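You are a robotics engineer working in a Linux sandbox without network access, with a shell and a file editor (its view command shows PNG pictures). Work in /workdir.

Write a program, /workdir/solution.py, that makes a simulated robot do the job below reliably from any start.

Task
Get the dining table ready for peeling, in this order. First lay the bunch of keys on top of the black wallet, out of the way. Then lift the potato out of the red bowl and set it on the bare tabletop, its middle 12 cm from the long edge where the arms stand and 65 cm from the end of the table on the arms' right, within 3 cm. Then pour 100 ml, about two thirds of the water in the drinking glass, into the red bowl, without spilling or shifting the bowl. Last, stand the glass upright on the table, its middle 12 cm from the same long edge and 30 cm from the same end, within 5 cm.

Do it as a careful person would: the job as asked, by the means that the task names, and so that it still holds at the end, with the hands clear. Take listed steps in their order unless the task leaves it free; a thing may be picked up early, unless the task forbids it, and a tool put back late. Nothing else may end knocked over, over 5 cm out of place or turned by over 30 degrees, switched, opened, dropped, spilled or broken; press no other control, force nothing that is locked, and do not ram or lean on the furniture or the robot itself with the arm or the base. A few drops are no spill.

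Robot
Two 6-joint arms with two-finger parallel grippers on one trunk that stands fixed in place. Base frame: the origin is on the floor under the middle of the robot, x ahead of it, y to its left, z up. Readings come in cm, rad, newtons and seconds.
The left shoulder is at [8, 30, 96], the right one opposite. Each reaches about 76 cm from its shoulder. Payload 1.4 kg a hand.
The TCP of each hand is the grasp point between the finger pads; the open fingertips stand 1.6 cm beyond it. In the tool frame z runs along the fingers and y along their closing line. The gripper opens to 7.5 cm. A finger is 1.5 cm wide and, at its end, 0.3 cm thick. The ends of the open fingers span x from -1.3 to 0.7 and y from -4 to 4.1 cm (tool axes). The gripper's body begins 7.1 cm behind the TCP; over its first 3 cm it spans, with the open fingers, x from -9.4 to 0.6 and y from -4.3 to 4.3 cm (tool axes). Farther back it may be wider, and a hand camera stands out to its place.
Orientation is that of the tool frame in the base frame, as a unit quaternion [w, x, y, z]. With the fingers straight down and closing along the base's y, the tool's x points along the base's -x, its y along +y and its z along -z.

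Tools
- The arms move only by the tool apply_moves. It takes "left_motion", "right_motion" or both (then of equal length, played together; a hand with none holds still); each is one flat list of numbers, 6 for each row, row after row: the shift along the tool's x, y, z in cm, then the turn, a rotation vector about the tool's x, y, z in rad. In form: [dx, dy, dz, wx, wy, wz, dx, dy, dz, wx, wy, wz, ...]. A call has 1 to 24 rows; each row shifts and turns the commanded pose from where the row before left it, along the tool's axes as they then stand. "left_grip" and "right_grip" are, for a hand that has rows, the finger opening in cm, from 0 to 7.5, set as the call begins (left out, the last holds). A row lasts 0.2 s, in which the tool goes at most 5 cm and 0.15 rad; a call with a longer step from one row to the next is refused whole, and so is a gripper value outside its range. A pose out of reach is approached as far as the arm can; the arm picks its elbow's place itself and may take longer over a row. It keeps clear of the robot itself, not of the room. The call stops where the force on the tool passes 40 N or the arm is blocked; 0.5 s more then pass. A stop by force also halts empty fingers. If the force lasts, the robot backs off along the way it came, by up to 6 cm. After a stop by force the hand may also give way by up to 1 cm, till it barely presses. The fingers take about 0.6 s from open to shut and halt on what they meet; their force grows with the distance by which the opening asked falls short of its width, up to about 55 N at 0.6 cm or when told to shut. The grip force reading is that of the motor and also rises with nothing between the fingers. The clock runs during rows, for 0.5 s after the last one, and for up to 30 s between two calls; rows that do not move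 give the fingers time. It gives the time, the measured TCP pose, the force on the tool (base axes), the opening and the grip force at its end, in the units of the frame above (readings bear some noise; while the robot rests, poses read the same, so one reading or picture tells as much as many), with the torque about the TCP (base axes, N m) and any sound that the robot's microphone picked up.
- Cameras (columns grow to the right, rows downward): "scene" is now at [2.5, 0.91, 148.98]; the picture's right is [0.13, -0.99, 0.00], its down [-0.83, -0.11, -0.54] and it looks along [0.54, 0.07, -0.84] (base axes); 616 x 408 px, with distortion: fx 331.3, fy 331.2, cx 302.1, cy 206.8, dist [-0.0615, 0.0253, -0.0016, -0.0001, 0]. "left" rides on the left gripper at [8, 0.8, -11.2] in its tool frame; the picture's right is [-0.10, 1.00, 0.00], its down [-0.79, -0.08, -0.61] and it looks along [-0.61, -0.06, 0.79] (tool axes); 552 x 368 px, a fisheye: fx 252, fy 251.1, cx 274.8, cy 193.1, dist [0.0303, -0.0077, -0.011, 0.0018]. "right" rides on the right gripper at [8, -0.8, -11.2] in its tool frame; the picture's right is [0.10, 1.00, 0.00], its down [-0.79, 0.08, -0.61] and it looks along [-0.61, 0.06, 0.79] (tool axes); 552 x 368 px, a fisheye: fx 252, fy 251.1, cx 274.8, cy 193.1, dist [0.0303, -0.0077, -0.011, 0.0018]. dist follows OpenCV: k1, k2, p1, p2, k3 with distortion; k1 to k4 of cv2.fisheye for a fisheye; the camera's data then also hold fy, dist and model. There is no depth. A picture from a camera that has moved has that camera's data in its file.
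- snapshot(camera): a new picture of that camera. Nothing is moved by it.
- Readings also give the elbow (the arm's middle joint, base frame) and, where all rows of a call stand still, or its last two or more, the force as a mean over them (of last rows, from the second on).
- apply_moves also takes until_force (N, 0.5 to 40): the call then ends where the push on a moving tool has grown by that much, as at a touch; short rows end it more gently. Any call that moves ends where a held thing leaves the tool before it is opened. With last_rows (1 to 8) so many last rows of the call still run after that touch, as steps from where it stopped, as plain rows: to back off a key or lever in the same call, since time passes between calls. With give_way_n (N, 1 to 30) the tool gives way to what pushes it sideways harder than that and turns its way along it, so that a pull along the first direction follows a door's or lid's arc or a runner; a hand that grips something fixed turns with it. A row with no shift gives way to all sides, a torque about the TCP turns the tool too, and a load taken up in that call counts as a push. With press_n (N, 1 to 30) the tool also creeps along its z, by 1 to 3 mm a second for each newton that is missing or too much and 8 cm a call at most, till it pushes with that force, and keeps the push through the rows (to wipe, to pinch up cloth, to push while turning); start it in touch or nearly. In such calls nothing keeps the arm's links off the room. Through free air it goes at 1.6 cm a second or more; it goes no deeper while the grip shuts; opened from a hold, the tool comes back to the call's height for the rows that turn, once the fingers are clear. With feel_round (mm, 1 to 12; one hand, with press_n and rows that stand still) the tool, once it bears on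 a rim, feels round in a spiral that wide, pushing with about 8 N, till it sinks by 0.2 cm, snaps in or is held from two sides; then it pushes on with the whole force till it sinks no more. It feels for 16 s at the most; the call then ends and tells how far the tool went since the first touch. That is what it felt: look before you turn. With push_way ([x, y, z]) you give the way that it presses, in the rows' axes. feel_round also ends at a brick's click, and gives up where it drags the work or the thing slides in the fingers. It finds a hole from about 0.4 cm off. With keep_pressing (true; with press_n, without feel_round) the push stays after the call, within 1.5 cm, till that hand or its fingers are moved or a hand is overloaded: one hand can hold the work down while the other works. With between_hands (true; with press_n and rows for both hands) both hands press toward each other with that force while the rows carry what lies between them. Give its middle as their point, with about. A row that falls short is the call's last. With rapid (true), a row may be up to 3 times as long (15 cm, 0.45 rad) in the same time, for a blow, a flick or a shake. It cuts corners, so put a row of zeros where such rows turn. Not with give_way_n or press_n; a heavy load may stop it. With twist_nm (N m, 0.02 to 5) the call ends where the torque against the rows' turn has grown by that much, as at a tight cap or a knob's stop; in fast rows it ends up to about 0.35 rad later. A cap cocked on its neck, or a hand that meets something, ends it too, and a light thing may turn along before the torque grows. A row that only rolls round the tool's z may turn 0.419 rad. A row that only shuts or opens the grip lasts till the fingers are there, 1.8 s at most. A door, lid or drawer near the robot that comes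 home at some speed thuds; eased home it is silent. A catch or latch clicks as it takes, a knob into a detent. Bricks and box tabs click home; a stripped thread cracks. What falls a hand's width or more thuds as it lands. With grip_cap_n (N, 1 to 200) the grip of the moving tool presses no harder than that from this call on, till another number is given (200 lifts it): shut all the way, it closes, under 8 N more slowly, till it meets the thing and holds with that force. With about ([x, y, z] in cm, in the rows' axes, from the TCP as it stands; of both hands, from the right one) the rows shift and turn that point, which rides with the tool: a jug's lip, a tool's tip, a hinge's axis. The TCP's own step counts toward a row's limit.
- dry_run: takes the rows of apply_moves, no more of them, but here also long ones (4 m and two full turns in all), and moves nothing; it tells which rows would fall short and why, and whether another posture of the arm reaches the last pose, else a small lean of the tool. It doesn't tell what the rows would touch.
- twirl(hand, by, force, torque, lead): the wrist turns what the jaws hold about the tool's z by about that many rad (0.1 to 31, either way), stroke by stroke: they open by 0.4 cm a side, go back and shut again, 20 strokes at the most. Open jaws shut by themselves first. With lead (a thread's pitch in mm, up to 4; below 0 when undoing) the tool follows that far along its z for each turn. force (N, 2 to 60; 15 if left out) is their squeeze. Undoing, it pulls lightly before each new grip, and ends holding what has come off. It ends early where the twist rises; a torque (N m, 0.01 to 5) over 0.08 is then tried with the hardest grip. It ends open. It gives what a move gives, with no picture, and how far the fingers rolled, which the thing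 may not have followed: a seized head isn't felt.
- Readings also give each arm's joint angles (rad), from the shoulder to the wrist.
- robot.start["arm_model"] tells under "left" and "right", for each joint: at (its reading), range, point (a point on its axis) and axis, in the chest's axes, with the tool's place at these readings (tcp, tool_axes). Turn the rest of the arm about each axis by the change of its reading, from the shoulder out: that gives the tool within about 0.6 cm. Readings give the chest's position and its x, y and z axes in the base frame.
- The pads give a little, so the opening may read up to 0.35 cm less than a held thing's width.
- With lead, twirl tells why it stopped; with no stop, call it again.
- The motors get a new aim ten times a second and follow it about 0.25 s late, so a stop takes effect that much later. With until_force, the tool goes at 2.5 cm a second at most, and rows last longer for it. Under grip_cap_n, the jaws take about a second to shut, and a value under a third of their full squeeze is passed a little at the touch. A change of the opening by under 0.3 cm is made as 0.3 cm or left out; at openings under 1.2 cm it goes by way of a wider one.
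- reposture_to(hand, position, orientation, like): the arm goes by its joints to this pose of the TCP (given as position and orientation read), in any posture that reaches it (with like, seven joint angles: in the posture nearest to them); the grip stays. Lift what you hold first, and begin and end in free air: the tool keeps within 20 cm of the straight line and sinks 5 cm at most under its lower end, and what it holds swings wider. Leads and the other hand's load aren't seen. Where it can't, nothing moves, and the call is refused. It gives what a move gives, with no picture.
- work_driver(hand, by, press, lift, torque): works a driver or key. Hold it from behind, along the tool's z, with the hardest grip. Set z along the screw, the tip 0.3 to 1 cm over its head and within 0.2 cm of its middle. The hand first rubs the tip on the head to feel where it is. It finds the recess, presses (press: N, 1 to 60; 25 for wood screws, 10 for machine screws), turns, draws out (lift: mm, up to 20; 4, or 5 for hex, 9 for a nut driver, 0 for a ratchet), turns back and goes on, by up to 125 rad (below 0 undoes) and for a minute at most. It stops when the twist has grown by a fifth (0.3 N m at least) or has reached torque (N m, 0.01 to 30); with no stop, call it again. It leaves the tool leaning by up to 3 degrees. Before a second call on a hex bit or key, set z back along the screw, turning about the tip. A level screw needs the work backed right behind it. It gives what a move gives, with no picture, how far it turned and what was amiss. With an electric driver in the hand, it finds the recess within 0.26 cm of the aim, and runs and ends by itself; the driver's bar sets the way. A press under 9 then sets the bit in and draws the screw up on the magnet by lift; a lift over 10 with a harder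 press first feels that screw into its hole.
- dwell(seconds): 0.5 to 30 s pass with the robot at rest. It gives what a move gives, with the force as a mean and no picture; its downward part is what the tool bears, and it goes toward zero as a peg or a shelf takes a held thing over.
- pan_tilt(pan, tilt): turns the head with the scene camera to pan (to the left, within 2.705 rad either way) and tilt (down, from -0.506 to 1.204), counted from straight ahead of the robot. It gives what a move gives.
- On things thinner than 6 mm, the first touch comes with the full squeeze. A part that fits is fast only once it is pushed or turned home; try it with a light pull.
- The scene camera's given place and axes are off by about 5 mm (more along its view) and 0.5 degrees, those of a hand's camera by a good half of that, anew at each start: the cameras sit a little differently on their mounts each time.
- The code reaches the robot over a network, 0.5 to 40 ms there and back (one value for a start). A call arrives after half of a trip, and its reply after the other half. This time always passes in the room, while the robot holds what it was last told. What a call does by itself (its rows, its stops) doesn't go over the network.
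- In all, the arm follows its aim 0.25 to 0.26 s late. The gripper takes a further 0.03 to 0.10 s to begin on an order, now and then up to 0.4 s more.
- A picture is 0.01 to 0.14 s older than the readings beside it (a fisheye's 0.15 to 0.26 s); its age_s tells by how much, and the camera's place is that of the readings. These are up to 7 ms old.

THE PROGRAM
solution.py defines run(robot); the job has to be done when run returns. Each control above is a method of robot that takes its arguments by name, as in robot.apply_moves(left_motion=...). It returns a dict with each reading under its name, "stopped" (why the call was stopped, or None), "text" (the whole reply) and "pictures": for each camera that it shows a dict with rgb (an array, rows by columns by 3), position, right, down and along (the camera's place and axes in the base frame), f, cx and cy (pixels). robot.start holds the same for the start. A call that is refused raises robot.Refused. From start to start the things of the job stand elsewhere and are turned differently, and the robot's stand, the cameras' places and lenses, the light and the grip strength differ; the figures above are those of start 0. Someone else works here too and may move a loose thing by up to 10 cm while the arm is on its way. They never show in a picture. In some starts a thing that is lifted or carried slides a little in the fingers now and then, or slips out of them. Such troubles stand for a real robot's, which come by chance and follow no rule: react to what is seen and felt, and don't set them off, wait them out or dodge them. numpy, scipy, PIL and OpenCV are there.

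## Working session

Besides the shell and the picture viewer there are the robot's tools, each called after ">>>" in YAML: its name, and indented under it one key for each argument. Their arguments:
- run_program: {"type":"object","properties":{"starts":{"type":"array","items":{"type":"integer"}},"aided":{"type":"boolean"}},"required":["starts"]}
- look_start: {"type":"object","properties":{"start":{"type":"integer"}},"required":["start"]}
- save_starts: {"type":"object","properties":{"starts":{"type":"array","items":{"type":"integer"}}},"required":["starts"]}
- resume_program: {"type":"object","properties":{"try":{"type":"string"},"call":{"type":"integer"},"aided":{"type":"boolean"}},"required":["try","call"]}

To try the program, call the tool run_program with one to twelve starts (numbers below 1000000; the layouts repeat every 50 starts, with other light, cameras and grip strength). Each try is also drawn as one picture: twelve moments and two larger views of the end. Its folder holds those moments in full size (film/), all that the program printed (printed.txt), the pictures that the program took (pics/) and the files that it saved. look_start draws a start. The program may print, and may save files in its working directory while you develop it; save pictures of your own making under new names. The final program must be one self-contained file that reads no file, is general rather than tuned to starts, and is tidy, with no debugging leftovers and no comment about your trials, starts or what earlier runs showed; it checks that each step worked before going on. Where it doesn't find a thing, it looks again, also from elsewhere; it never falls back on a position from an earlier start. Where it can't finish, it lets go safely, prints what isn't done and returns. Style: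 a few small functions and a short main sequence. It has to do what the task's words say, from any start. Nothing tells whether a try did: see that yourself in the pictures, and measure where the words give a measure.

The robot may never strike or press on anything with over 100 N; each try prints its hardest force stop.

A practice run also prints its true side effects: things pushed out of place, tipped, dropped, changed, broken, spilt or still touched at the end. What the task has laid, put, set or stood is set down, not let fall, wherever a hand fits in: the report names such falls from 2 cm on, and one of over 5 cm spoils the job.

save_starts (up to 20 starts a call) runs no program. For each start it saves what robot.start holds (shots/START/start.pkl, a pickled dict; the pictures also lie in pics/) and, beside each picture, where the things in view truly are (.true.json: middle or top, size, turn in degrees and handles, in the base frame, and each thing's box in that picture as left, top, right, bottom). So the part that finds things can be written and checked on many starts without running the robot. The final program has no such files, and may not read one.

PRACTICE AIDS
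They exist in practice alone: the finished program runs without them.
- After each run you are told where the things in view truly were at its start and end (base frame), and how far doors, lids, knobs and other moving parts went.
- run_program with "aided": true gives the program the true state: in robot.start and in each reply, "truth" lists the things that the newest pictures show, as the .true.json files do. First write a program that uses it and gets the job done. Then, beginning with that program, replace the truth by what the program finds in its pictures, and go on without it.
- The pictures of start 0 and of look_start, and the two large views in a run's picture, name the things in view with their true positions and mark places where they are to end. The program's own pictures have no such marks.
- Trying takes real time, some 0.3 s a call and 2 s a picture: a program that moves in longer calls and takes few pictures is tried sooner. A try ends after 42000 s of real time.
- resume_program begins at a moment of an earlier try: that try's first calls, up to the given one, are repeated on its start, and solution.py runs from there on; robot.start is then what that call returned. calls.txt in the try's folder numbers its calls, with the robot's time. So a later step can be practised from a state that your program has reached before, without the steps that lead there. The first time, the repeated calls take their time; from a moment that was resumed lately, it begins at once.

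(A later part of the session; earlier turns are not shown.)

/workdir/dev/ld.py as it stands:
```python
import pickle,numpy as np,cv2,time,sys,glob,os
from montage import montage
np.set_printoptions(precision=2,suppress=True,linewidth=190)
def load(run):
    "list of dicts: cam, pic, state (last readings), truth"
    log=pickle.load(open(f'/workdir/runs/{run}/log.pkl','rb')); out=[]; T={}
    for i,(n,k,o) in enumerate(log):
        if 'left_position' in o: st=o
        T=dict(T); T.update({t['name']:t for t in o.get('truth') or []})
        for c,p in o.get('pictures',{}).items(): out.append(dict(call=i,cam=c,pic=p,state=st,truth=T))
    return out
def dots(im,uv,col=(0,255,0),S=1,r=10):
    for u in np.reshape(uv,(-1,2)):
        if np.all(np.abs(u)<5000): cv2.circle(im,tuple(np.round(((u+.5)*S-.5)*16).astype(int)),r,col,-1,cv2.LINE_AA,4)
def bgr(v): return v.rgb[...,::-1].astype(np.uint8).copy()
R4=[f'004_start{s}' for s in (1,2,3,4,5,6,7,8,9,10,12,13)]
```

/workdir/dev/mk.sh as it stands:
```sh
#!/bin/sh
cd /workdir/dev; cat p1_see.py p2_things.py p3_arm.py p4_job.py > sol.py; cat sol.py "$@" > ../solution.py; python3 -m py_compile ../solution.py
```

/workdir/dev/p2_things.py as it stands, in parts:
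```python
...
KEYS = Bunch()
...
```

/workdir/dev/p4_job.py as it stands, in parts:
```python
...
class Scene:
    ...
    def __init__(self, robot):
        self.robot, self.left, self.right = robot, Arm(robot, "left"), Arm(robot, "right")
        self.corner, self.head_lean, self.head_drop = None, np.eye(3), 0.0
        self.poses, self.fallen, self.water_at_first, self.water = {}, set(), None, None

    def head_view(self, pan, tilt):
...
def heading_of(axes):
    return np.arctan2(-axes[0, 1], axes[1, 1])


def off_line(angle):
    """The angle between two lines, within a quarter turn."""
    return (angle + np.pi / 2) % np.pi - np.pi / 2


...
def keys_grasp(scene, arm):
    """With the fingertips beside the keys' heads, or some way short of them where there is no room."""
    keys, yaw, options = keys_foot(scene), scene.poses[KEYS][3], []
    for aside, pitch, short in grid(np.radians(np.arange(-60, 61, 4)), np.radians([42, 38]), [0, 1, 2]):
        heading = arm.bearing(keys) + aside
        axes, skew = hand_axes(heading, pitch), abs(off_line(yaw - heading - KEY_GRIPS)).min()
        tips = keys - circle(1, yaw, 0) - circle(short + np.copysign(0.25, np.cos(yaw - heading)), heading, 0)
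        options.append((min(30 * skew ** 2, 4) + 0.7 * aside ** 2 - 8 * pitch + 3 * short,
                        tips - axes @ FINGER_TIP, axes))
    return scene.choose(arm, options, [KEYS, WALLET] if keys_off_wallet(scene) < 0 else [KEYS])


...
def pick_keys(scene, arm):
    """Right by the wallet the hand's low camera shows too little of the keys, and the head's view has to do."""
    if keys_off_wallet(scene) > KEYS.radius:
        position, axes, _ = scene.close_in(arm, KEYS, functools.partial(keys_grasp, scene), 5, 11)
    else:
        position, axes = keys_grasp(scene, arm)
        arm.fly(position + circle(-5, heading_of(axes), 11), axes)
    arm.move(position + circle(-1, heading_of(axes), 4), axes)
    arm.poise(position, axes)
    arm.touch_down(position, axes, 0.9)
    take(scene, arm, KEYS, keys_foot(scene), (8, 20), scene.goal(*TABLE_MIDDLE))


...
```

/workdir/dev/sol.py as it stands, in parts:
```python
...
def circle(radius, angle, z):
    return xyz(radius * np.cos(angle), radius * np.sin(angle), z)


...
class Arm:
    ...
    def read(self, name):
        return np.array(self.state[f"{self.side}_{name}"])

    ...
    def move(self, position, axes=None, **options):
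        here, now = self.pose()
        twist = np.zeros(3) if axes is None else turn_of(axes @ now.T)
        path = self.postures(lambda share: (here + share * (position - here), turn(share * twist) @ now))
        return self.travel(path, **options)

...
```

>>> run_program:
  starts: [150,151,152,153,154,155,156,157,160,164,161,162]
  aided: true

```text
start 150: the program ran to its end; ended at 181 s after 95 calls; force stops 0; side effects: none; picture: runs/043_start150/film.png
truly, at the start (base frame, cm): bunch of keys middle [55.2, 14.4, 79.3], turned 88.0 degrees; wallet middle [69.0, 33.9, 79.9], turned -4.0 degrees; potato middle [66.0, -13.0, 81.7], turned 180.0 degrees; dining table top [92.0, 10.0, 79.0], turned -180.0 degrees; glass middle [68.0, -39.2, 84.5], turned -62.0 degrees; bowl middle [66.0, -13.0, 82.0], turned -180.0 degrees
truly, at the end (base frame, cm): bunch of keys middle [68.9, 33.8, 81.1], turned 47.0 degrees; wallet middle [69.0, 33.9, 79.9], turned -4.0 degrees; potato middle [66.0, -13.0, 81.7], turned 180.0 degrees; dining table top [92.0, 10.0, 79.0], turned -180.0 degrees; glass middle [68.0, -39.2, 84.5], turned -62.0 degrees; bowl middle [66.0, -13.0, 82.0], turned -180.0 degrees
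truly, parts that move: remote power button slides from 0 (shut) to 2 (open) mm: -0 at the start, -0 to -0 on the way, -0 at the end
16 table [0.52 0.25 0.71] 0.43
19   head potato q 0.90 [ 1.45  0.12  0.   -0.48] at [ 67.45 -12.88]
29   hand keys q 0.81 [-0.03 -0.21  0.54  4.33] at [55.17 14.19]
35 took keys left tcp-truth [-0.15 -1.29  1.28] then [ 0.21 -0.08  0.09] w 4.41 pitch 41 delta 106
39 DROP 4.2 ('bunch of keys', [67.4, 30.8, 81.1], 0) ('wallet', [69.0, 33.9, 79.9], 0)
Trouble: the hand does not hold the keys
49   head potato q 0.90 [1.51 0.09 0.01 0.4 ] at [ 67.51 -12.91]
58 took keys left tcp-truth [ 0.9  -0.52  1.24] then [0.34 0.07 0.17] w 0.0 pitch 40 delta 108
Trouble: the hand does not hold the keys
67   head potato q 0.90 [ 1.46  0.1   0.   -0.08] at [ 67.46 -12.9 ]
76 took keys left tcp-truth [-0.44 -0.24  1.16] then [ 0.03 -0.08 -0.02] w 4.2 pitch 40 delta 65
81   hand wallet q 0.72 [-0.01 -0.56  0.03  0.45] at [68.99 33.34]
   [call 85 stopped: stopped in row 5 (left hand): the held thing left the tool; the commanded pose is now the measured one ]
   [call 86 stopped: stopped in row 2 (left hand): the held thing left the tool; the commanded pose is now the measured one ]
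89 set down at [68.3  32.64 82.24]
95   head bowl q 0.91 [ 0.51 -0.23  0.04 -0.27] at [ 66.51 -13.23]
95   head potato q 0.90 [1.46 0.1  0.   0.13] at [ 67.46 -12.9 ]
The table is ready.
calls 95 cpu 28

start 151: the program ran to its end; ended at 136 s after 75 calls; force stops 0; side effects: none; picture: runs/043_start151/film.png
truly, at the start (base frame, cm): bunch of keys middle [65.5, 7.4, 79.3], turned 179.0 degrees; wallet middle [51.3, 37.5, 79.9], turned 40.0 degrees; potato middle [61.0, -13.0, 81.7], turned 180.0 degrees; dining table top [87.0, 10.0, 79.0], turned -180.0 degrees; glass middle [53.1, -31.7, 84.5], turned 25.0 degrees; bowl middle [61.0, -13.0, 82.0], turned -180.0 degrees; charging plug middle [79.8, 30.4, 79.4], turned -108.0 degrees
truly, at the end (base frame, cm): bunch of keys middle [50.5, 37.5, 81.1], turned 176.0 degrees; wallet middle [51.3, 37.5, 79.9], turned 40.0 degrees; potato middle [61.0, -13.0, 81.7], turned 180.0 degrees; dining table top [87.0, 10.0, 79.0], turned -180.0 degrees; glass middle [53.1, -31.7, 84.5], turned 25.0 degrees; bowl middle [61.0, -13.0, 82.0], turned -180.0 degrees
16 table [ 0.64  0.19 -0.09] 0.42
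19   head potato q 0.88 [ 1.56 -0.06  0.   -3.44] at [ 62.56 -13.06]
29   hand keys q 0.83 [-0.16 -0.07  0.51  1.2 ] at [65.34  7.33]
36 took keys left tcp-truth [0.38 0.07 1.19] then [0.35 0.03 0.15] w 4.3 pitch 42 delta 200
41 DROP 2.3 ('bunch of keys', [52.7, 35.5, 81.1], 0) ('wallet', [51.3, 37.5, 79.9], 0)
Trouble: the hand does not hold the keys
50   head potato q 0.88 [ 1.53 -0.07  0.   -3.86] at [ 62.53 -13.07]
58 took keys left tcp-truth [1.39 0.63 1.11] then [ 0.08  0.1  -0.01] w 2.45 pitch 40 delta 195
63   hand wallet q 0.64 [ 0.04 -0.37 -0.1   1.23] at [51.34 37.13]
70 set down at [52.42 37.45 82.2 ]
75   head potato q 0.88 [ 1.5  -0.04  0.01 -4.47] at [ 62.5  -13.04]
The table is ready.
calls 75 cpu 25

start 152: the program ran to its end; ended at 138 s after 75 calls; force stops 0; side effects: none; picture: runs/043_start152/film.png
truly, at the start (base frame, cm): bunch of keys middle [67.7, 23.8, 79.3], turned 73.0 degrees; wallet middle [54.6, 31.0, 79.9], turned 49.0 degrees; potato middle [61.0, -13.0, 81.7], turned 180.0 degrees; dining table top [87.0, 10.0, 79.0], turned -180.0 degrees; glass middle [63.7, -35.4, 84.5], turned 107.0 degrees; bowl middle [61.0, -13.0, 82.0], turned -180.0 degrees; charging plug middle [79.8, 30.4, 79.4], turned -108.0 degrees
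truly, at the end (base frame, cm): bunch of keys middle [55.7, 30.6, 81.1], turned 28.0 degrees; wallet middle [54.6, 31.1, 79.9], turned 50.0 degrees; potato middle [61.0, -13.0, 81.7], turned 180.0 degrees; dining table top [87.0, 10.0, 79.0], turned -180.0 degrees; glass middle [63.7, -35.4, 84.5], turned 107.0 degrees; bowl middle [61.0, -13.0, 82.0], turned -180.0 degrees
16 table [-0.1  -0.04 -0.07] 0.38
19   head wallet q 0.73 [-0.19 -0.11  0.01  1.41] at [54.41 30.89]
29   hand keys q 0.81 [-0.01 -0.07  0.55  0.54] at [67.69 23.73]
35 took keys left tcp-truth [-0.75 -1.21  1.4 ] then [ 0.1  -0.04 -0.05] w 4.33 pitch 40 delta 59
39 DROP 7.6 ('bunch of keys', [51.3, 23.8, 80.3], 20) ('wallet', [54.6, 31.0, 79.9], 0)
Trouble: the hand does not hold the keys
49   head wallet q 0.64 [-0.44  0.11 -0.01 -3.42] at [54.16 31.11]
58 took keys left tcp-truth [-1.17 -1.8   0.21] then [0.15 0.11 0.03] w 4.35 pitch 42 delta 20
63   hand wallet q 0.68 [ 0.08  0.19 -0.06 -1.22] at [54.68 31.19]
70 set down at [53.12 30.53 82.34]
75   head wallet q 0.72 [-0.14 -0.17  0.   -0.07] at [54.46 30.93]
The table is ready.
calls 75 cpu 25

start 153: the program ran to its end; ended at 140 s after 76 calls; force stops 0; side effects: none; picture: runs/043_start153/film.png
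truly, at the start (base frame, cm): bunch of keys middle [67.5, 13.4, 79.3], turned -12.0 degrees; wallet middle [64.9, 35.5, 79.9], turned -107.0 degrees; potato middle [61.0, -18.0, 81.7], turned 180.0 degrees; dining table top [87.0, 5.0, 79.0], turned -180.0 degrees; glass middle [62.7, -44.4, 84.5], turned -46.0 degrees; bowl middle [61.0, -18.0, 82.0], turned -180.0 degrees; charging plug middle [79.8, 25.4, 79.4], turned -108.0 degrees
truly, at the end (base frame, cm): bunch of keys middle [65.8, 35.2, 81.1], turned 28.0 degrees; wallet middle [64.9, 35.6, 79.9], turned -107.0 degrees; potato middle [61.0, -18.0, 81.7], turned 180.0 degrees; dining table top [87.0, 5.0, 79.0], turned -180.0 degrees; glass middle [62.7, -44.4, 84.5], turned -46.0 degrees; bowl middle [61.0, -18.0, 82.0], turned -180.0 degrees
16 table [-0.2   0.15  0.37] 0.39
29   hand keys q 0.81 [ 0.08  0.01  0.52 -0.11] at [67.58 13.41]
35 took keys left tcp-truth [-1.61  0.58  1.37] then [ 0.21 -0.09 -0.03] w 4.28 pitch 42 delta 19
39 DROP 2.7 ('bunch of keys', [63.5, 32.9, 81.1], 0) ('wallet', [64.9, 35.5, 79.9], 0)
Trouble: the hand does not hold the keys
58 took keys left tcp-truth [-1.68 -0.36  1.3 ] then [ 0.05  0.1  -0.05] w 4.3 pitch 40 delta 20
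63   hand wallet q 0.71 [-0.05 -0.34 -0.08 -0.87] at [64.85 35.16]
70 set down at [63.56 34.91 82.35]
76   head wallet q 0.73 [-0.26  0.03  0.   -1.25] at [64.64 35.63]
The table is ready.
calls 76 cpu 26

start 154: the program ran to its end; ended at 375 s after 177 calls; force stops 0; side effects: none; picture: runs/043_start154/film.png
truly, at the start (base frame, cm): bunch of keys middle [49.0, 6.7, 79.3], turned 179.0 degrees; wallet middle [56.0, 26.7, 79.9], turned 17.0 degrees; potato middle [61.0, -18.0, 81.7], turned 180.0 degrees; dining table top [87.0, 5.0, 79.0], turned -180.0 degrees; glass middle [53.8, -43.0, 84.5], turned -154.0 degrees; bowl middle [61.0, -18.0, 82.0], turned -180.0 degrees; charging plug middle [79.8, 25.4, 79.4], turned -108.0 degrees
truly, at the end (base frame, cm): bunch of keys middle [56.6, 26.4, 81.1], turned 74.0 degrees; wallet middle [56.1, 26.8, 79.9], turned 17.0 degrees; potato middle [61.0, -18.0, 81.7], turned 180.0 degrees; dining table top [87.0, 5.0, 79.0], turned -180.0 degrees; glass middle [53.8, -43.0, 84.5], turned -154.0 degrees; bowl middle [61.0, -18.0, 82.0], turned -180.0 degrees
eys q 0.82 [-0.02 -0.16  0.5   0.95] at [48.98  6.54]
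35 took keys left tcp-truth [0.61 0.05 1.19] then [ 0.23 -0.01  0.02] w 4.29 pitch 42 delta 200
39 DROP 4.4 ('bunch of keys', [58.4, 20.2, 80.0], 28) ('wallet', [56.0, 26.7, 79.9], 0)
Trouble: the hand does not hold the keys
49   head wallet q 0.71 [-0.29 -0.04 -0.   -0.91] at [55.71 26.66]
   [call 58 stopped: stopped in row 5 (left hand): the held thing left the tool; the commanded pose is now the measured one ]
58 took keys left tcp-truth [0.58 0.62 0.4 ] then [ 0.28 -0.41  0.41] w 1.14 pitch 42 delta 244
Trouble: the hand does not hold the keys
72   hand keys q 0.64 [0.04 0.01 0.47 1.97] at [59.24 18.61]
   [call 78 stopped: stopped in row 3 (left hand): the held thing left the tool; the commanded pose is now the measured one ]
78 took keys left tcp-truth [0.2  0.58 1.17] then [ 1.01 -0.66  0.78] w 1.22 pitch 42 delta 199
Trouble: the hand does not hold the keys
92   hand keys q 0.63 [-0.02  0.05  0.48  1.08] at [59.58 18.55]
   [call 98 stopped: stopped in row 5 (left hand): the held thing left the tool; the commanded pose is now the measured one ]
98 took keys left tcp-truth [0.3  0.73 1.2 ] then [ 0.47 -0.57  0.53] w 2.39 pitch 42 delta 199
Trouble: the hand does not hold the keys
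107   head bowl q 0.90 [ 0.05 -0.1   0.01 -2.65] at [ 61.05 -18.1 ]
112   hand keys q 0.61 [-0.02  0.2   0.48  1.93] at [59.88 18.6 ]
   [call 117 stopped: stopped in row 5 (left hand): the held thing left the tool; the commanded pose is now the measured one ]
118 took keys left tcp-truth [0.1  0.85 1.11] then [ 0.77 -0.15  0.68] w 0.0 pitch 42 delta 191
Trouble: the hand does not hold the keys
127   head bowl q 0.90 [ 0.07 -0.09  0.01  0.7 ] at [ 61.07 -18.09]
132   hand keys q 0.63 [-0.01  0.37  0.49  1.56] at [59.79 17.87]
138 took keys left tcp-truth [0.52 0.08 1.16] then [ 0.18 -0.03 -0.04] w 4.41 pitch 42 delta 196
   [call 139 stopped: stopped in row 4 (left hand): the held thing left the tool; the commanded pose is now the measured one ]
Trouble: the hand does not hold the keys
148   head bowl q 0.90 [ 0.01 -0.09  0.01 -1.01] at [ 61.01 -18.09]
153   hand keys q 0.79 [-0.   -0.06  0.54  2.92] at [60.6  17.14]
159 took keys left tcp-truth [-0.01 -1.61  1.28] then [ 0.24 -0.03 -0.03] w 4.45 pitch 42 delta 76
164   hand wallet q 0.74 [ 0.23 -0.18 -0.04  1.64] at [56.23 26.52]
171 set down at [55.16 25.34 82.34]
177   head bowl q 0.90 [ 0.02 -0.11  0.   -2.98] at [ 61.02 -18.11]
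The table is ready.
calls 177 cpu 63

start 155: the program ran to its end; ended at 142 s after 75 calls; force stops 0; side effects: none; picture: runs/043_start155/film.png
truly, at the start (base frame, cm): bunch of keys middle [66.0, 9.8, 79.3], turned -77.0 degrees; wallet middle [53.2, 14.8, 79.9], turned -107.0 degrees; potato middle [61.0, -18.0, 81.7], turned 180.0 degrees; dining table top [87.0, 5.0, 79.0], turned -180.0 degrees; glass middle [57.0, -40.4, 84.5], turned 1.0 degrees; bowl middle [61.0, -18.0, 82.0], turned -180.0 degrees; charging plug middle [79.8, 25.4, 79.4], turned -108.0 degrees
truly, at the end (base frame, cm): bunch of keys middle [54.2, 14.4, 81.1], turned -92.0 degrees; wallet middle [53.2, 14.8, 79.9], turned -107.0 degrees; potato middle [61.0, -18.0, 81.7], turned 180.0 degrees; dining table top [87.0, 5.0, 79.0], turned -180.0 degrees; glass middle [57.0, -40.4, 84.5], turned 1.0 degrees; bowl middle [61.0, -18.0, 82.0], turned -180.0 degrees
16 table [-0.04  0.38  0.17] 0.38
19   head wallet q 0.73 [-0.42  0.3  -0.   -0.4 ] at [52.78 15.1 ]
29   hand keys q 0.87 [-0.03 -0.21  0.5   1.63] at [65.97  9.59]
35 took keys left tcp-truth [-0.45  0.46  1.39] then [ 0.25 -0.02 -0.05] w 4.35 pitch 41 delta 252
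   [call 39 stopped: stopped in row 10 (left hand): the held thing left the tool; the commanded pose is now the measured one ]
Trouble: the hand does not hold the keys
48   head wallet q 0.70 [-0.44  0.39 -0.01  0.47] at [52.76 15.19]
57 took keys left tcp-truth [0.11 1.8  1.07] then [0.09 0.02 0.06] w 4.42 pitch 40 delta 290
62   hand wallet q 0.62 [-0.26 -0.31  0.04  0.45] at [52.94 14.49]
69 set down at [52.78 15.98 82.23]
75   head wallet q 0.72 [-0.28  0.23  0.01  0.77] at [52.92 15.03]
The table is ready.
calls 75 cpu 26

start 156: the program ran to its end; ended at 177 s after 91 calls; force stops 0; side effects: none; picture: runs/043_start156/film.png
truly, at the start (base frame, cm): bunch of keys middle [66.3, 0.8, 79.3], turned 48.0 degrees; wallet middle [55.9, 29.2, 79.9], turned -180.0 degrees; potato middle [61.0, -23.0, 81.7], turned 180.0 degrees; dining table top [87.0, 0.0, 79.0], turned -180.0 degrees; glass middle [55.9, -53.3, 84.5], turned -144.0 degrees; bowl middle [61.0, -23.0, 82.0], turned -180.0 degrees; charging plug middle [79.8, 20.4, 79.4], turned -108.0 degrees
truly, at the end (base frame, cm): bunch of keys middle [57.9, 28.9, 81.1], turned 23.0 degrees; wallet middle [56.7, 29.2, 79.9], turned 180.0 degrees; potato middle [61.0, -23.0, 81.7], turned 180.0 degrees; dining table top [87.0, 0.0, 79.0], turned -180.0 degrees; glass middle [55.9, -53.3, 84.5], turned -144.0 degrees; bowl middle [61.0, -23.0, 82.0], turned -180.0 degrees
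16 table [0.45 0.92 0.2 ] 0.33
19   head potato q 0.89 [1.17 0.82 0.01 0.73] at [ 62.17 -22.18]
29   hand keys q 0.80 [ 0.05 -0.41  0.53  2.55] at [66.35  0.39]
35 took keys left tcp-truth [-1.16 -0.98  1.17] then [ 0.14 -0.07  0.09] w 4.33 pitch 41 delta 66
40 DROP 5.7 ('bunch of keys', [53.2, 25.3, 81.1], 0) ('wallet', [55.9, 29.2, 79.9], 0)
Trouble: the hand does not hold the keys
50   head potato q 0.89 [ 1.18  0.81  0.   -0.15] at [ 62.18 -22.19]
50   head wallet q 0.70 [ 0.26  0.92 -0.01  0.23] at [56.16 30.12]
58 took keys left tcp-truth [-0.44 -0.03  1.09] then [0.42 0.09 0.21] w 0.0 pitch 40 delta 66
Trouble: the hand does not hold the keys
66   head potato q 0.89 [ 1.2   0.79  0.   -0.21] at [ 62.2  -22.21]
66   head wallet q 0.69 [0.11 0.49 0.05 3.91] at [56.01 29.59]
74 took keys left tcp-truth [-1.43  0.08  0.85] then [ 0.02  0.18 -0.12] w 4.33 pitch 41 delta 15
79   hand wallet q 0.71 [ 0.12 -0.26 -0.41  1.31] at [56.82 28.74]
86 set down at [55.35 28.52 81.83]
91   head bowl q 0.90 [0.46 0.87 0.07 9.54] at [ 61.46 -22.13]
91   head potato q 0.89 [1.17 0.82 0.01 1.  ] at [ 62.17 -22.18]
The table is ready.
calls 91 cpu 32

start 157: the program ran to its end; ended at 134 s after 76 calls; force stops 0; side effects: none; picture: runs/043_start157/film.png
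truly, at the start (base frame, cm): bunch of keys middle [51.8, 5.6, 79.3], turned -17.0 degrees; wallet middle [53.4, 24.4, 79.9], turned 139.0 degrees; potato middle [61.0, -18.0, 81.7], turned 180.0 degrees; dining table top [87.0, 5.0, 79.0], turned -180.0 degrees; glass middle [60.4, -51.1, 84.5], turned 86.0 degrees; bowl middle [61.0, -18.0, 82.0], turned -180.0 degrees; charging plug middle [79.8, 25.4, 79.4], turned -108.0 degrees
truly, at the end (base frame, cm): bunch of keys middle [55.1, 24.0, 81.1], turned 26.0 degrees; wallet middle [53.5, 24.4, 79.9], turned 139.0 degrees; potato middle [61.0, -18.0, 81.7], turned 180.0 degrees; dining table top [87.0, 5.0, 79.0], turned -180.0 degrees; glass middle [60.4, -51.1, 84.5], turned 86.0 degrees; bowl middle [61.0, -18.0, 82.0], turned -180.0 degrees
16 table [-0.34 -0.68  0.04] 0.39
29   hand keys q 0.67 [ 0.51 -0.15  0.5   0.98] at [52.31  5.45]
35 took keys left tcp-truth [-1.09  0.72  1.24] then [ 0.24 -0.11  0.04] w 4.29 pitch 41 delta 19
39 DROP 2.1 ('bunch of keys', [53.1, 21.2, 81.1], 0) ('wallet', [53.4, 24.4, 79.9], 0)
Trouble: the hand does not hold the keys
58 took keys left tcp-truth [-1.88 -1.1   1.19] then [ 0.08  0.18 -0.02] w 4.45 pitch 40 delta 20
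63   hand wallet q 0.70 [ 0.57 -0.25 -0.28  0.18] at [54.07 24.15]
70 set down at [52.81 24.1  82.26]
The table is ready.
calls 76 cpu 25

start 160: the program ran to its end; ended at 147 s after 77 calls; force stops 0; side effects: none; picture: runs/043_start160/film.png
truly, at the start (base frame, cm): bunch of keys middle [48.9, 10.3, 79.3], turned 13.0 degrees; wallet middle [64.0, 34.7, 79.9], turned 125.0 degrees; potato middle [61.0, -13.0, 81.7], turned 180.0 degrees; dining table top [87.0, 10.0, 79.0], turned -180.0 degrees; glass middle [66.2, -30.0, 84.5], turned -116.0 degrees; bowl middle [61.0, -13.0, 82.0], turned -180.0 degrees; charging plug middle [79.8, 30.4, 79.4], turned -108.0 degrees
truly, at the end (base frame, cm): bunch of keys middle [64.5, 36.3, 81.1], turned 84.0 degrees; wallet middle [63.1, 35.6, 79.9], turned 123.0 degrees; potato middle [61.0, -13.0, 81.7], turned 180.0 degrees; dining table top [87.0, 10.0, 79.0], turned -180.0 degrees; glass middle [66.2, -30.0, 84.5], turned -116.0 degrees; bowl middle [61.0, -13.0, 82.0], turned -180.0 degrees
16 table [-0.06 -0.01  0.06] 0.38
29   hand keys q 0.82 [ 0.22 -0.4   0.52  1.31] at [49.12  9.9 ]
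35 took keys left tcp-truth [-1.75 -0.55  1.34] then [ 0.35 -0.08  0.05] w 4.31 pitch 42 delta 18
39 DROP 7.5 ('bunch of keys', [68.4, 28.0, 79.3], 0) ('wallet', [64.0, 34.7, 79.9], 0)
Trouble: the hand does not hold the keys
49   head wallet q 0.68 [-0.23  0.3  -0.04 -0.43] at [63.77 35.  ]
58 took keys left tcp-truth [-2.02  0.21  1.25] then [-0.01  0.06  0.03] w 4.44 pitch 37 delta 75
64   hand wallet q 0.70 [ 0.85  0.1  -0.03  0.3 ] at [63.85 35.8 ]
71 set down at [62.91 35.16 82.39]
77   head wallet q 0.70 [-0.03 -0.14 -0.    2.15] at [63.07 35.46]
The table is ready.
calls 77 cpu 25

start 164: the program ran to its end; ended at 143 s after 76 calls; force stops 0; side effects: none; picture: runs/043_start164/film.png
truly, at the start (base frame, cm): bunch of keys middle [57.6, 0.2, 79.3], turned 108.0 degrees; wallet middle [61.3, 20.2, 79.9], turned 105.0 degrees; potato middle [61.0, -18.0, 81.7], turned 180.0 degrees; dining table top [87.0, 5.0, 79.0], turned -180.0 degrees; glass middle [64.2, -31.4, 84.5], turned -73.0 degrees; bowl middle [61.0, -18.0, 82.0], turned -180.0 degrees; charging plug middle [79.8, 25.4, 79.4], turned -108.0 degrees
truly, at the end (base frame, cm): bunch of keys middle [63.4, 20.0, 81.1], turned 103.0 degrees; wallet middle [61.3, 20.2, 79.9], turned 105.0 degrees; potato middle [61.0, -18.0, 81.7], turned 180.0 degrees; dining table top [87.0, 5.0, 79.0], turned -180.0 degrees; glass middle [64.2, -31.4, 84.5], turned -73.0 degrees; bowl middle [61.0, -18.0, 82.0], turned -180.0 degrees
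16 table [-0.42  0.29  0.39] 0.37
19   head wallet q 0.73 [-0.67  0.1  -0.01 -0.35] at [60.63 20.3 ]
29   hand keys q 0.82 [0.27 0.04 0.53 3.53] at [57.87  0.24]
35 took keys left tcp-truth [ 0.37 -0.9   1.45] then [ 0.17  0.02 -0.13] w 4.37 pitch 41 delta 110
39 DROP 2.9 ('bunch of keys', [60.4, 16.9, 81.1], 0) ('wallet', [61.3, 20.2, 79.9], 0)
Trouble: the hand does not hold the keys
58 took keys left tcp-truth [-0.17 -0.82  1.29] then [ 0.19  0.05 -0.06] w 4.37 pitch 40 delta 109
63   hand wallet q 0.68 [ 0.97  0.01 -0.28  2.69] at [62.27 20.21]
70 set down at [62.79 19.26 82.33]
76   head wallet q 0.73 [-0.4   0.09  0.01  0.21] at [60.9  20.29]
The table is ready.
calls 76 cpu 26

start 161: the program ran to its end; ended at 139 s after 76 calls; force stops 0; side effects: none; picture: runs/043_start161/film.png
truly, at the start (base frame, cm): bunch of keys middle [63.2, 12.1, 79.3], turned 23.0 degrees; wallet middle [61.0, 36.4, 79.9], turned 109.0 degrees; potato middle [61.0, -13.0, 81.7], turned 180.0 degrees; dining table top [87.0, 10.0, 79.0], turned -180.0 degrees; glass middle [68.1, -40.5, 84.5], turned -55.0 degrees; bowl middle [61.0, -13.0, 82.0], turned -180.0 degrees; charging plug middle [79.8, 30.4, 79.4], turned -108.0 degrees
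truly, at the end (base frame, cm): bunch of keys middle [63.2, 36.1, 81.1], turned -9.0 degrees; wallet middle [61.0, 36.7, 79.9], turned 108.0 degrees; potato middle [61.0, -13.0, 81.7], turned 180.0 degrees; dining table top [87.0, 10.0, 79.0], turned -180.0 degrees; glass middle [68.1, -40.5, 84.5], turned -55.0 degrees; bowl middle [61.0, -13.0, 82.0], turned -180.0 degrees
16 table [-0.14  0.41 -0.24] 0.38
19   head wallet q 0.72 [-0.43  0.23  0.   -0.94] at [60.57 36.63]
29   hand keys q 0.83 [-0.01 -0.32  0.54  0.87] at [63.19 11.78]
35 took keys left tcp-truth [-1.78 -0.97  1.29] then [ 0.16 -0.03 -0.05] w 4.32 pitch 41 delta 21
39 DROP 7.6 ('bunch of keys', [59.2, 28.5, 80.2], 21) ('wallet', [61.0, 36.4, 79.9], 0)
Trouble: the hand does not hold the keys
49   head wallet q 0.68 [-0.3   0.58 -0.03 -2.41] at [60.7  36.98]
58 took keys left tcp-truth [-1.57 -1.13  0.36] then [ 0.17  0.11 -0.11] w 2.39 pitch 41 delta 348
63   hand wallet q 0.67 [0.27 0.09 0.07 0.69] at [61.27 36.69]
71 set down at [59.71 36.26 82.25]
76   head wallet q 0.70 [-0.32  0.25  0.   -0.82] at [60.68 36.95]
The table is ready.
calls 76 cpu 26

start 162: the program ran to its end; ended at 139 s after 76 calls; force stops 0; side effects: none; picture: runs/043_start162/film.png
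truly, at the start (base frame, cm): bunch of keys middle [58.8, 16.9, 79.3], turned -148.0 degrees; wallet middle [71.1, 28.3, 79.9], turned 84.0 degrees; potato middle [66.0, -18.0, 81.7], turned 180.0 degrees; dining table top [92.0, 5.0, 79.0], turned -180.0 degrees; glass middle [74.3, -34.9, 84.5], turned 173.0 degrees; bowl middle [66.0, -18.0, 82.0], turned -180.0 degrees
truly, at the end (base frame, cm): bunch of keys middle [71.9, 27.5, 81.1], turned -105.0 degrees; wallet middle [71.2, 28.3, 79.9], turned 84.0 degrees; potato middle [66.0, -18.0, 81.7], turned 180.0 degrees; dining table top [92.0, 5.0, 79.0], turned -180.0 degrees; glass middle [74.3, -34.9, 84.5], turned 173.0 degrees; bowl middle [66.0, -18.0, 82.0], turned -180.0 degrees
truly, parts that move: remote power button slides from 0 (shut) to 2 (open) mm: -0 at the start, -0 to -0 on the way, -0 at the end; remote plus button slides from 0 (shut) to 2 (open) mm: -0 at the start, -0 to -0 on the way, -0 at the end
16 table [ 0.38  0.13 -0.39] 0.34
19   head potato q 0.81 [ 1.29 -0.08  0.01  1.16] at [ 67.29 -18.08]
19   head wallet q 0.71 [ 0.47 -0.04 -0.01 -0.33] at [71.57 28.26]
29   hand keys q 0.76 [0.04 0.35 0.45 0.89] at [58.84 17.25]
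35 took keys left tcp-truth [0.9  1.06 1.28] then [ 0.04 -0.11 -0.02] w 4.42 pitch 41 delta 248
39 DROP 3.3 ('bunch of keys', [69.7, 25.4, 81.1], 0) ('wallet', [71.1, 28.3, 79.9], 0)
Trouble: the hand does not hold the keys
49   head potato q 0.81 [ 1.41 -0.1   0.01  1.03] at [ 67.41 -18.1 ]
49   head wallet q 0.68 [ 0.45 -0.11 -0.   -0.11] at [71.55 28.19]
58 took keys left tcp-truth [0.41 0.96 1.36] then [ 0.07  0.02 -0.03] w 4.45 pitch 40 delta 248
63   hand wallet q 0.71 [ 0.47 -0.21 -0.01  0.03] at [71.67 28.09]
70 set down at [72.26 28.83 82.43]
76   head potato q 0.80 [ 1.32 -0.07  0.01  0.82] at [ 67.32 -18.07]
76   head wallet q 0.71 [ 0.45  0.05 -0.01 -1.44] at [71.65 28.35]
The table is ready.
calls 76 cpu 23
```

```bash
cd /workdir/dev; cat lg.py; cat vw.py; python3 lg.py 043_start154 left 72 80 "bunch of keys"; python3 lg.py 043_start154 left 92 99 "bunch of keys"; ls ../runs/043_start154/film ../runs/043_start154/pics | head -60
```

```text
from ld import *
run,side,a,b=sys.argv[1],sys.argv[2],int(sys.argv[3]),int(sys.argv[4])
log=pickle.load(open(f'/workdir/runs/{run}/log.pkl','rb'))
for i,(n,k,o) in list(enumerate(log))[a:b]:
    T=[ (t['name'],t['centre'],t['yaw'],t['tilt']) for t in o.get('truth') or [] if len(sys.argv)>5 and sys.argv[5] in t['name']]
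    if side+'_position' in o: print(i,n,len(k.get(side+'_motion',[]))//6,{x:y for x,y in k.items() if 'motion' not in x},'t',o['time'],o[side+'_position'],'F',o[side+'_contact_force'],'w',o[side+'_width'],o[side+'_gripper_force'],o['stopped'] or '',*T)
    else: print(i,n,k,*T)
from ld import *; import sol
def getviews(run):
    out=[]
    for n,tag,d,T in pickle.load(open(f'/workdir/runs/{run}/views.pkl','rb')):
        v=sol.View.__new__(sol.View); v.__dict__.update(d); v.rgb=np.float32(v.rgb); v.clear=np.float32(v.clear); out.append((n,tag,v,T))
    return out
def pic(v,mask=True):
    im=bgr(v)
    if mask: im[cv2.morphologyEx(np.uint8(v.clear),cv2.MORPH_GRADIENT,np.ones((2,2)))>0]=(0,255,255)
    return im[::-1,::-1] if v.fisheye else im
if __name__=='__main__':
    ims=[];lab=[]
    for a in sys.argv[1:]:
        run,*sel=a.split(':')
        for n,tag,v,T in getviews(run):
            if (str(n) in sel or tag in sel or not sel) and (v.fisheye or str(n) in sel): ims.append(pic(v)); lab.append(f'{run} {n} {tag}')
    montage(ims,'/tmp/m.png',3 if len(ims)>4 else 2,1.0,lab)
72 snapshot {'camera': 'left'} ('bunch of keys', [59.2, 18.6, 79.3], 135.0, 0)
73 apply_moves 4 {} t 150.7 [58.54, 20.22, 85.17] F [-0.7, 0.1, 0.5] w 7.49 0.0  ('bunch of keys', [59.2, 18.6, 79.3], 135.0, 0)
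74 apply_moves 3 {} t 151.9 [59.01, 19.17, 83.17] F [-10.6, 0.7, -0.1] w 7.49 0.0  ('bunch of keys', [59.2, 18.6, 79.3], 135.0, 0)
75 apply_moves 2 {} t 152.8 [59.08, 19.28, 82.28] F [-1.0, 0.0, 1.6] w 7.49 0.0  ('bunch of keys', [59.2, 18.6, 79.3], 135.0, 0)
76 apply_moves 4 {} t 154.2 [59.07, 19.2, 81.03] F [-0.4, 0.4, 4.6] w 7.49 0.0  ('bunch of keys', [59.2, 18.6, 79.3], 135.0, 0)
77 apply_moves 5 {'grip_cap_n': 8, 'left_grip': 0.0} t 157.9 [59.53, 18.89, 81.34] F [0.9, 1.3, 3.3] w 4.18 6.1  ('bunch of keys', [59.6, 18.7, 79.4], 134.0, 8)
78 apply_moves 5 {'grip_cap_n': 20, 'left_grip': 0.0} t 160.1 [60.06, 18.53, 81.86] F [-0.2, 0.3, 0.6] w 1.22 0.0 stopped in row 3 (left hand): the held thing left the tool; the commanded pose is now the measured one ('bunch of keys', [59.6, 18.5, 79.3], 132.0, 0)
79 apply_moves 5 {'left_grip': 3.7199999999999998} t 161.8 [60.0, 18.74, 81.78] F [0.1, 0.3, -0.4] w 3.72 0.1  ('bunch of keys', [59.5, 18.5, 79.3], 131.0, 4)
92 snapshot {'camera': 'left'} ('bunch of keys', [59.6, 18.5, 79.3], 132.0, 0)
93 apply_moves 4 {} t 196.8 [59.06, 20.13, 85.76] F [-3.5, -0.5, 0.4] w 7.49 0.1  ('bunch of keys', [59.6, 18.5, 79.3], 132.0, 0)
94 apply_moves 3 {} t 197.9 [59.47, 19.29, 83.36] F [0.4, 1.0, 2.0] w 7.49 0.1  ('bunch of keys', [59.6, 18.5, 79.3], 132.0, 0)
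95 apply_moves 3 {} t 199.1 [59.38, 19.14, 82.07] F [0.0, 1.3, 1.7] w 7.49 0.1  ('bunch of keys', [59.6, 18.5, 79.3], 132.0, 0)
96 apply_moves 4 {} t 200.4 [59.54, 19.23, 80.97] F [-1.0, 0.1, 4.5] w 7.49 0.1  ('bunch of keys', [59.6, 18.5, 79.3], 131.0, 1)
97 apply_moves 5 {'grip_cap_n': 8, 'left_grip': 0.0} t 203.8 [59.74, 19.13, 81.03] F [0.0, 0.8, 4.0] w 4.71 9.0  ('bunch of keys', [59.9, 18.7, 79.4], 121.0, 8)
98 apply_moves 5 {'grip_cap_n': 20, 'left_grip': 0.0} t 206.2 [60.03, 18.66, 81.63] F [-8.6, -1.4, 1.3] w 2.39 0.4 stopped in row 5 (left hand): the held thing left the tool; the commanded pose is now the measured one ('bunch of keys', [59.9, 18.4, 79.3], 123.0, 7)
../runs/043_start154/film:
00_0s.png
01_17s.png
02_38s.png
03_64s.png
04_86s.png
05_118s.png
06_160s.png
07_198s.png
08_239s.png
09_285s.png
10_337s.png
11_375s.png

../runs/043_start154/pics:
000_left.json
000_left.png
000_right.json
000_right.png
000_scene.json
000_scene.png
009_scene.json
009_scene.png
012_scene.json
012_scene.png
015_scene.json
015_scene.png
018_scene.json
018_scene.png
021_scene.json
021_scene.png
025_left.json
025_left.png
028_left.json
028_left.png
033_left.json
033_left.png
059_scene.json
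059_scene.png
082_scene.json
082_scene.png
088_left.json
088_left.png
106_scene.json
106_scene.png
112_left.json
112_left.png
130_scene.json
130_scene.png
136_left.json
136_left.png
153_scene.json
153_scene.png
159_left.json
159_left.png
177_scene.json
177_scene.png
182_left.json
182_left.png
195_left.json
```

View /workdir/runs/043_start154/film.png

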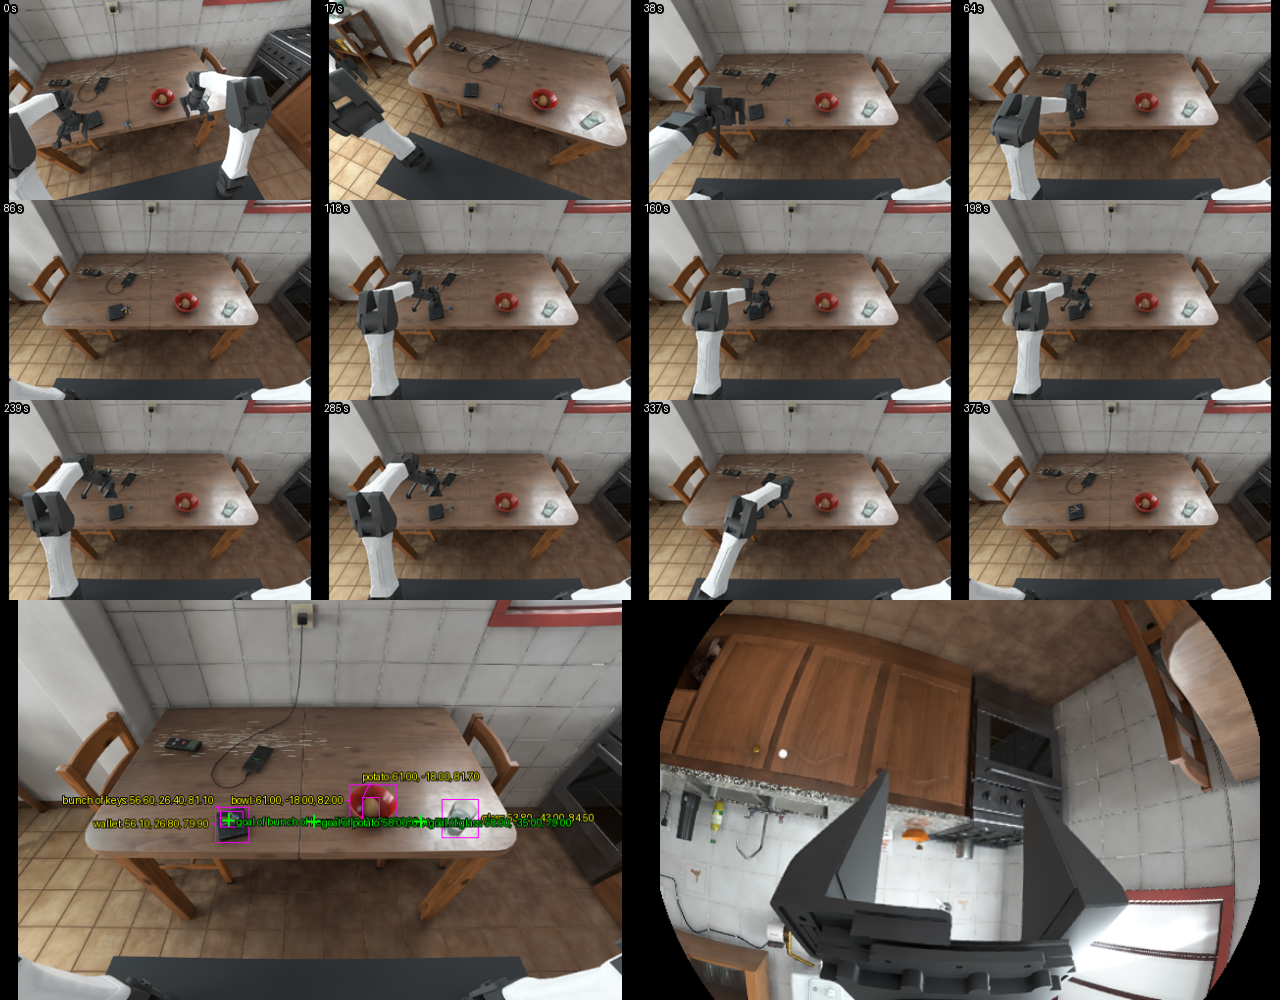

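```bash
cd /workdir/dev; python3 - <<'E'
def rep(a,b):
    global s
    assert s.count(a)==1,a
    s=s.replace(a,b)
s=open('p4_job.py').read()
rep('''        self.poses, self.fallen, self.water_at_first, self.water = {}, set(), None, None
''','''        self.poses, self.fallen, self.key_grips_tried = {}, set(), []
        self.water_at_first = self.water = None
''')
rep('''    """With the fingertips beside the keys' heads, or some way short of them where there is no room."""''',
'''    """With the fingertips by the keys' heads, or short of them where there is no room; best at an untried angle."""''')
rep('''        tips = keys - circle(1, yaw, 0)''','''        tried = sum(abs(off_line(yaw - heading - angle)) < 0.4 for angle in scene.key_grips_tried)
        tips = keys - circle(1, yaw, 0)''')
rep('''0.7 * aside ** 2 - 8 * pitch + 3 * short,''','''0.7 * aside ** 2 - 8 * pitch + 3 * short + 1.5 * tried,''')
rep('''    arm.move(position + circle(-1, heading_of(axes), 4), axes)
''','''    scene.key_grips_tried.append(scene.poses[KEYS][3] - heading_of(axes))
    arm.move(position + circle(-1, heading_of(axes), 4), axes)
''')
open('p4_job.py','w').write(s)
E
./mk.sh dbg.py
```

```text
(no output)
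```

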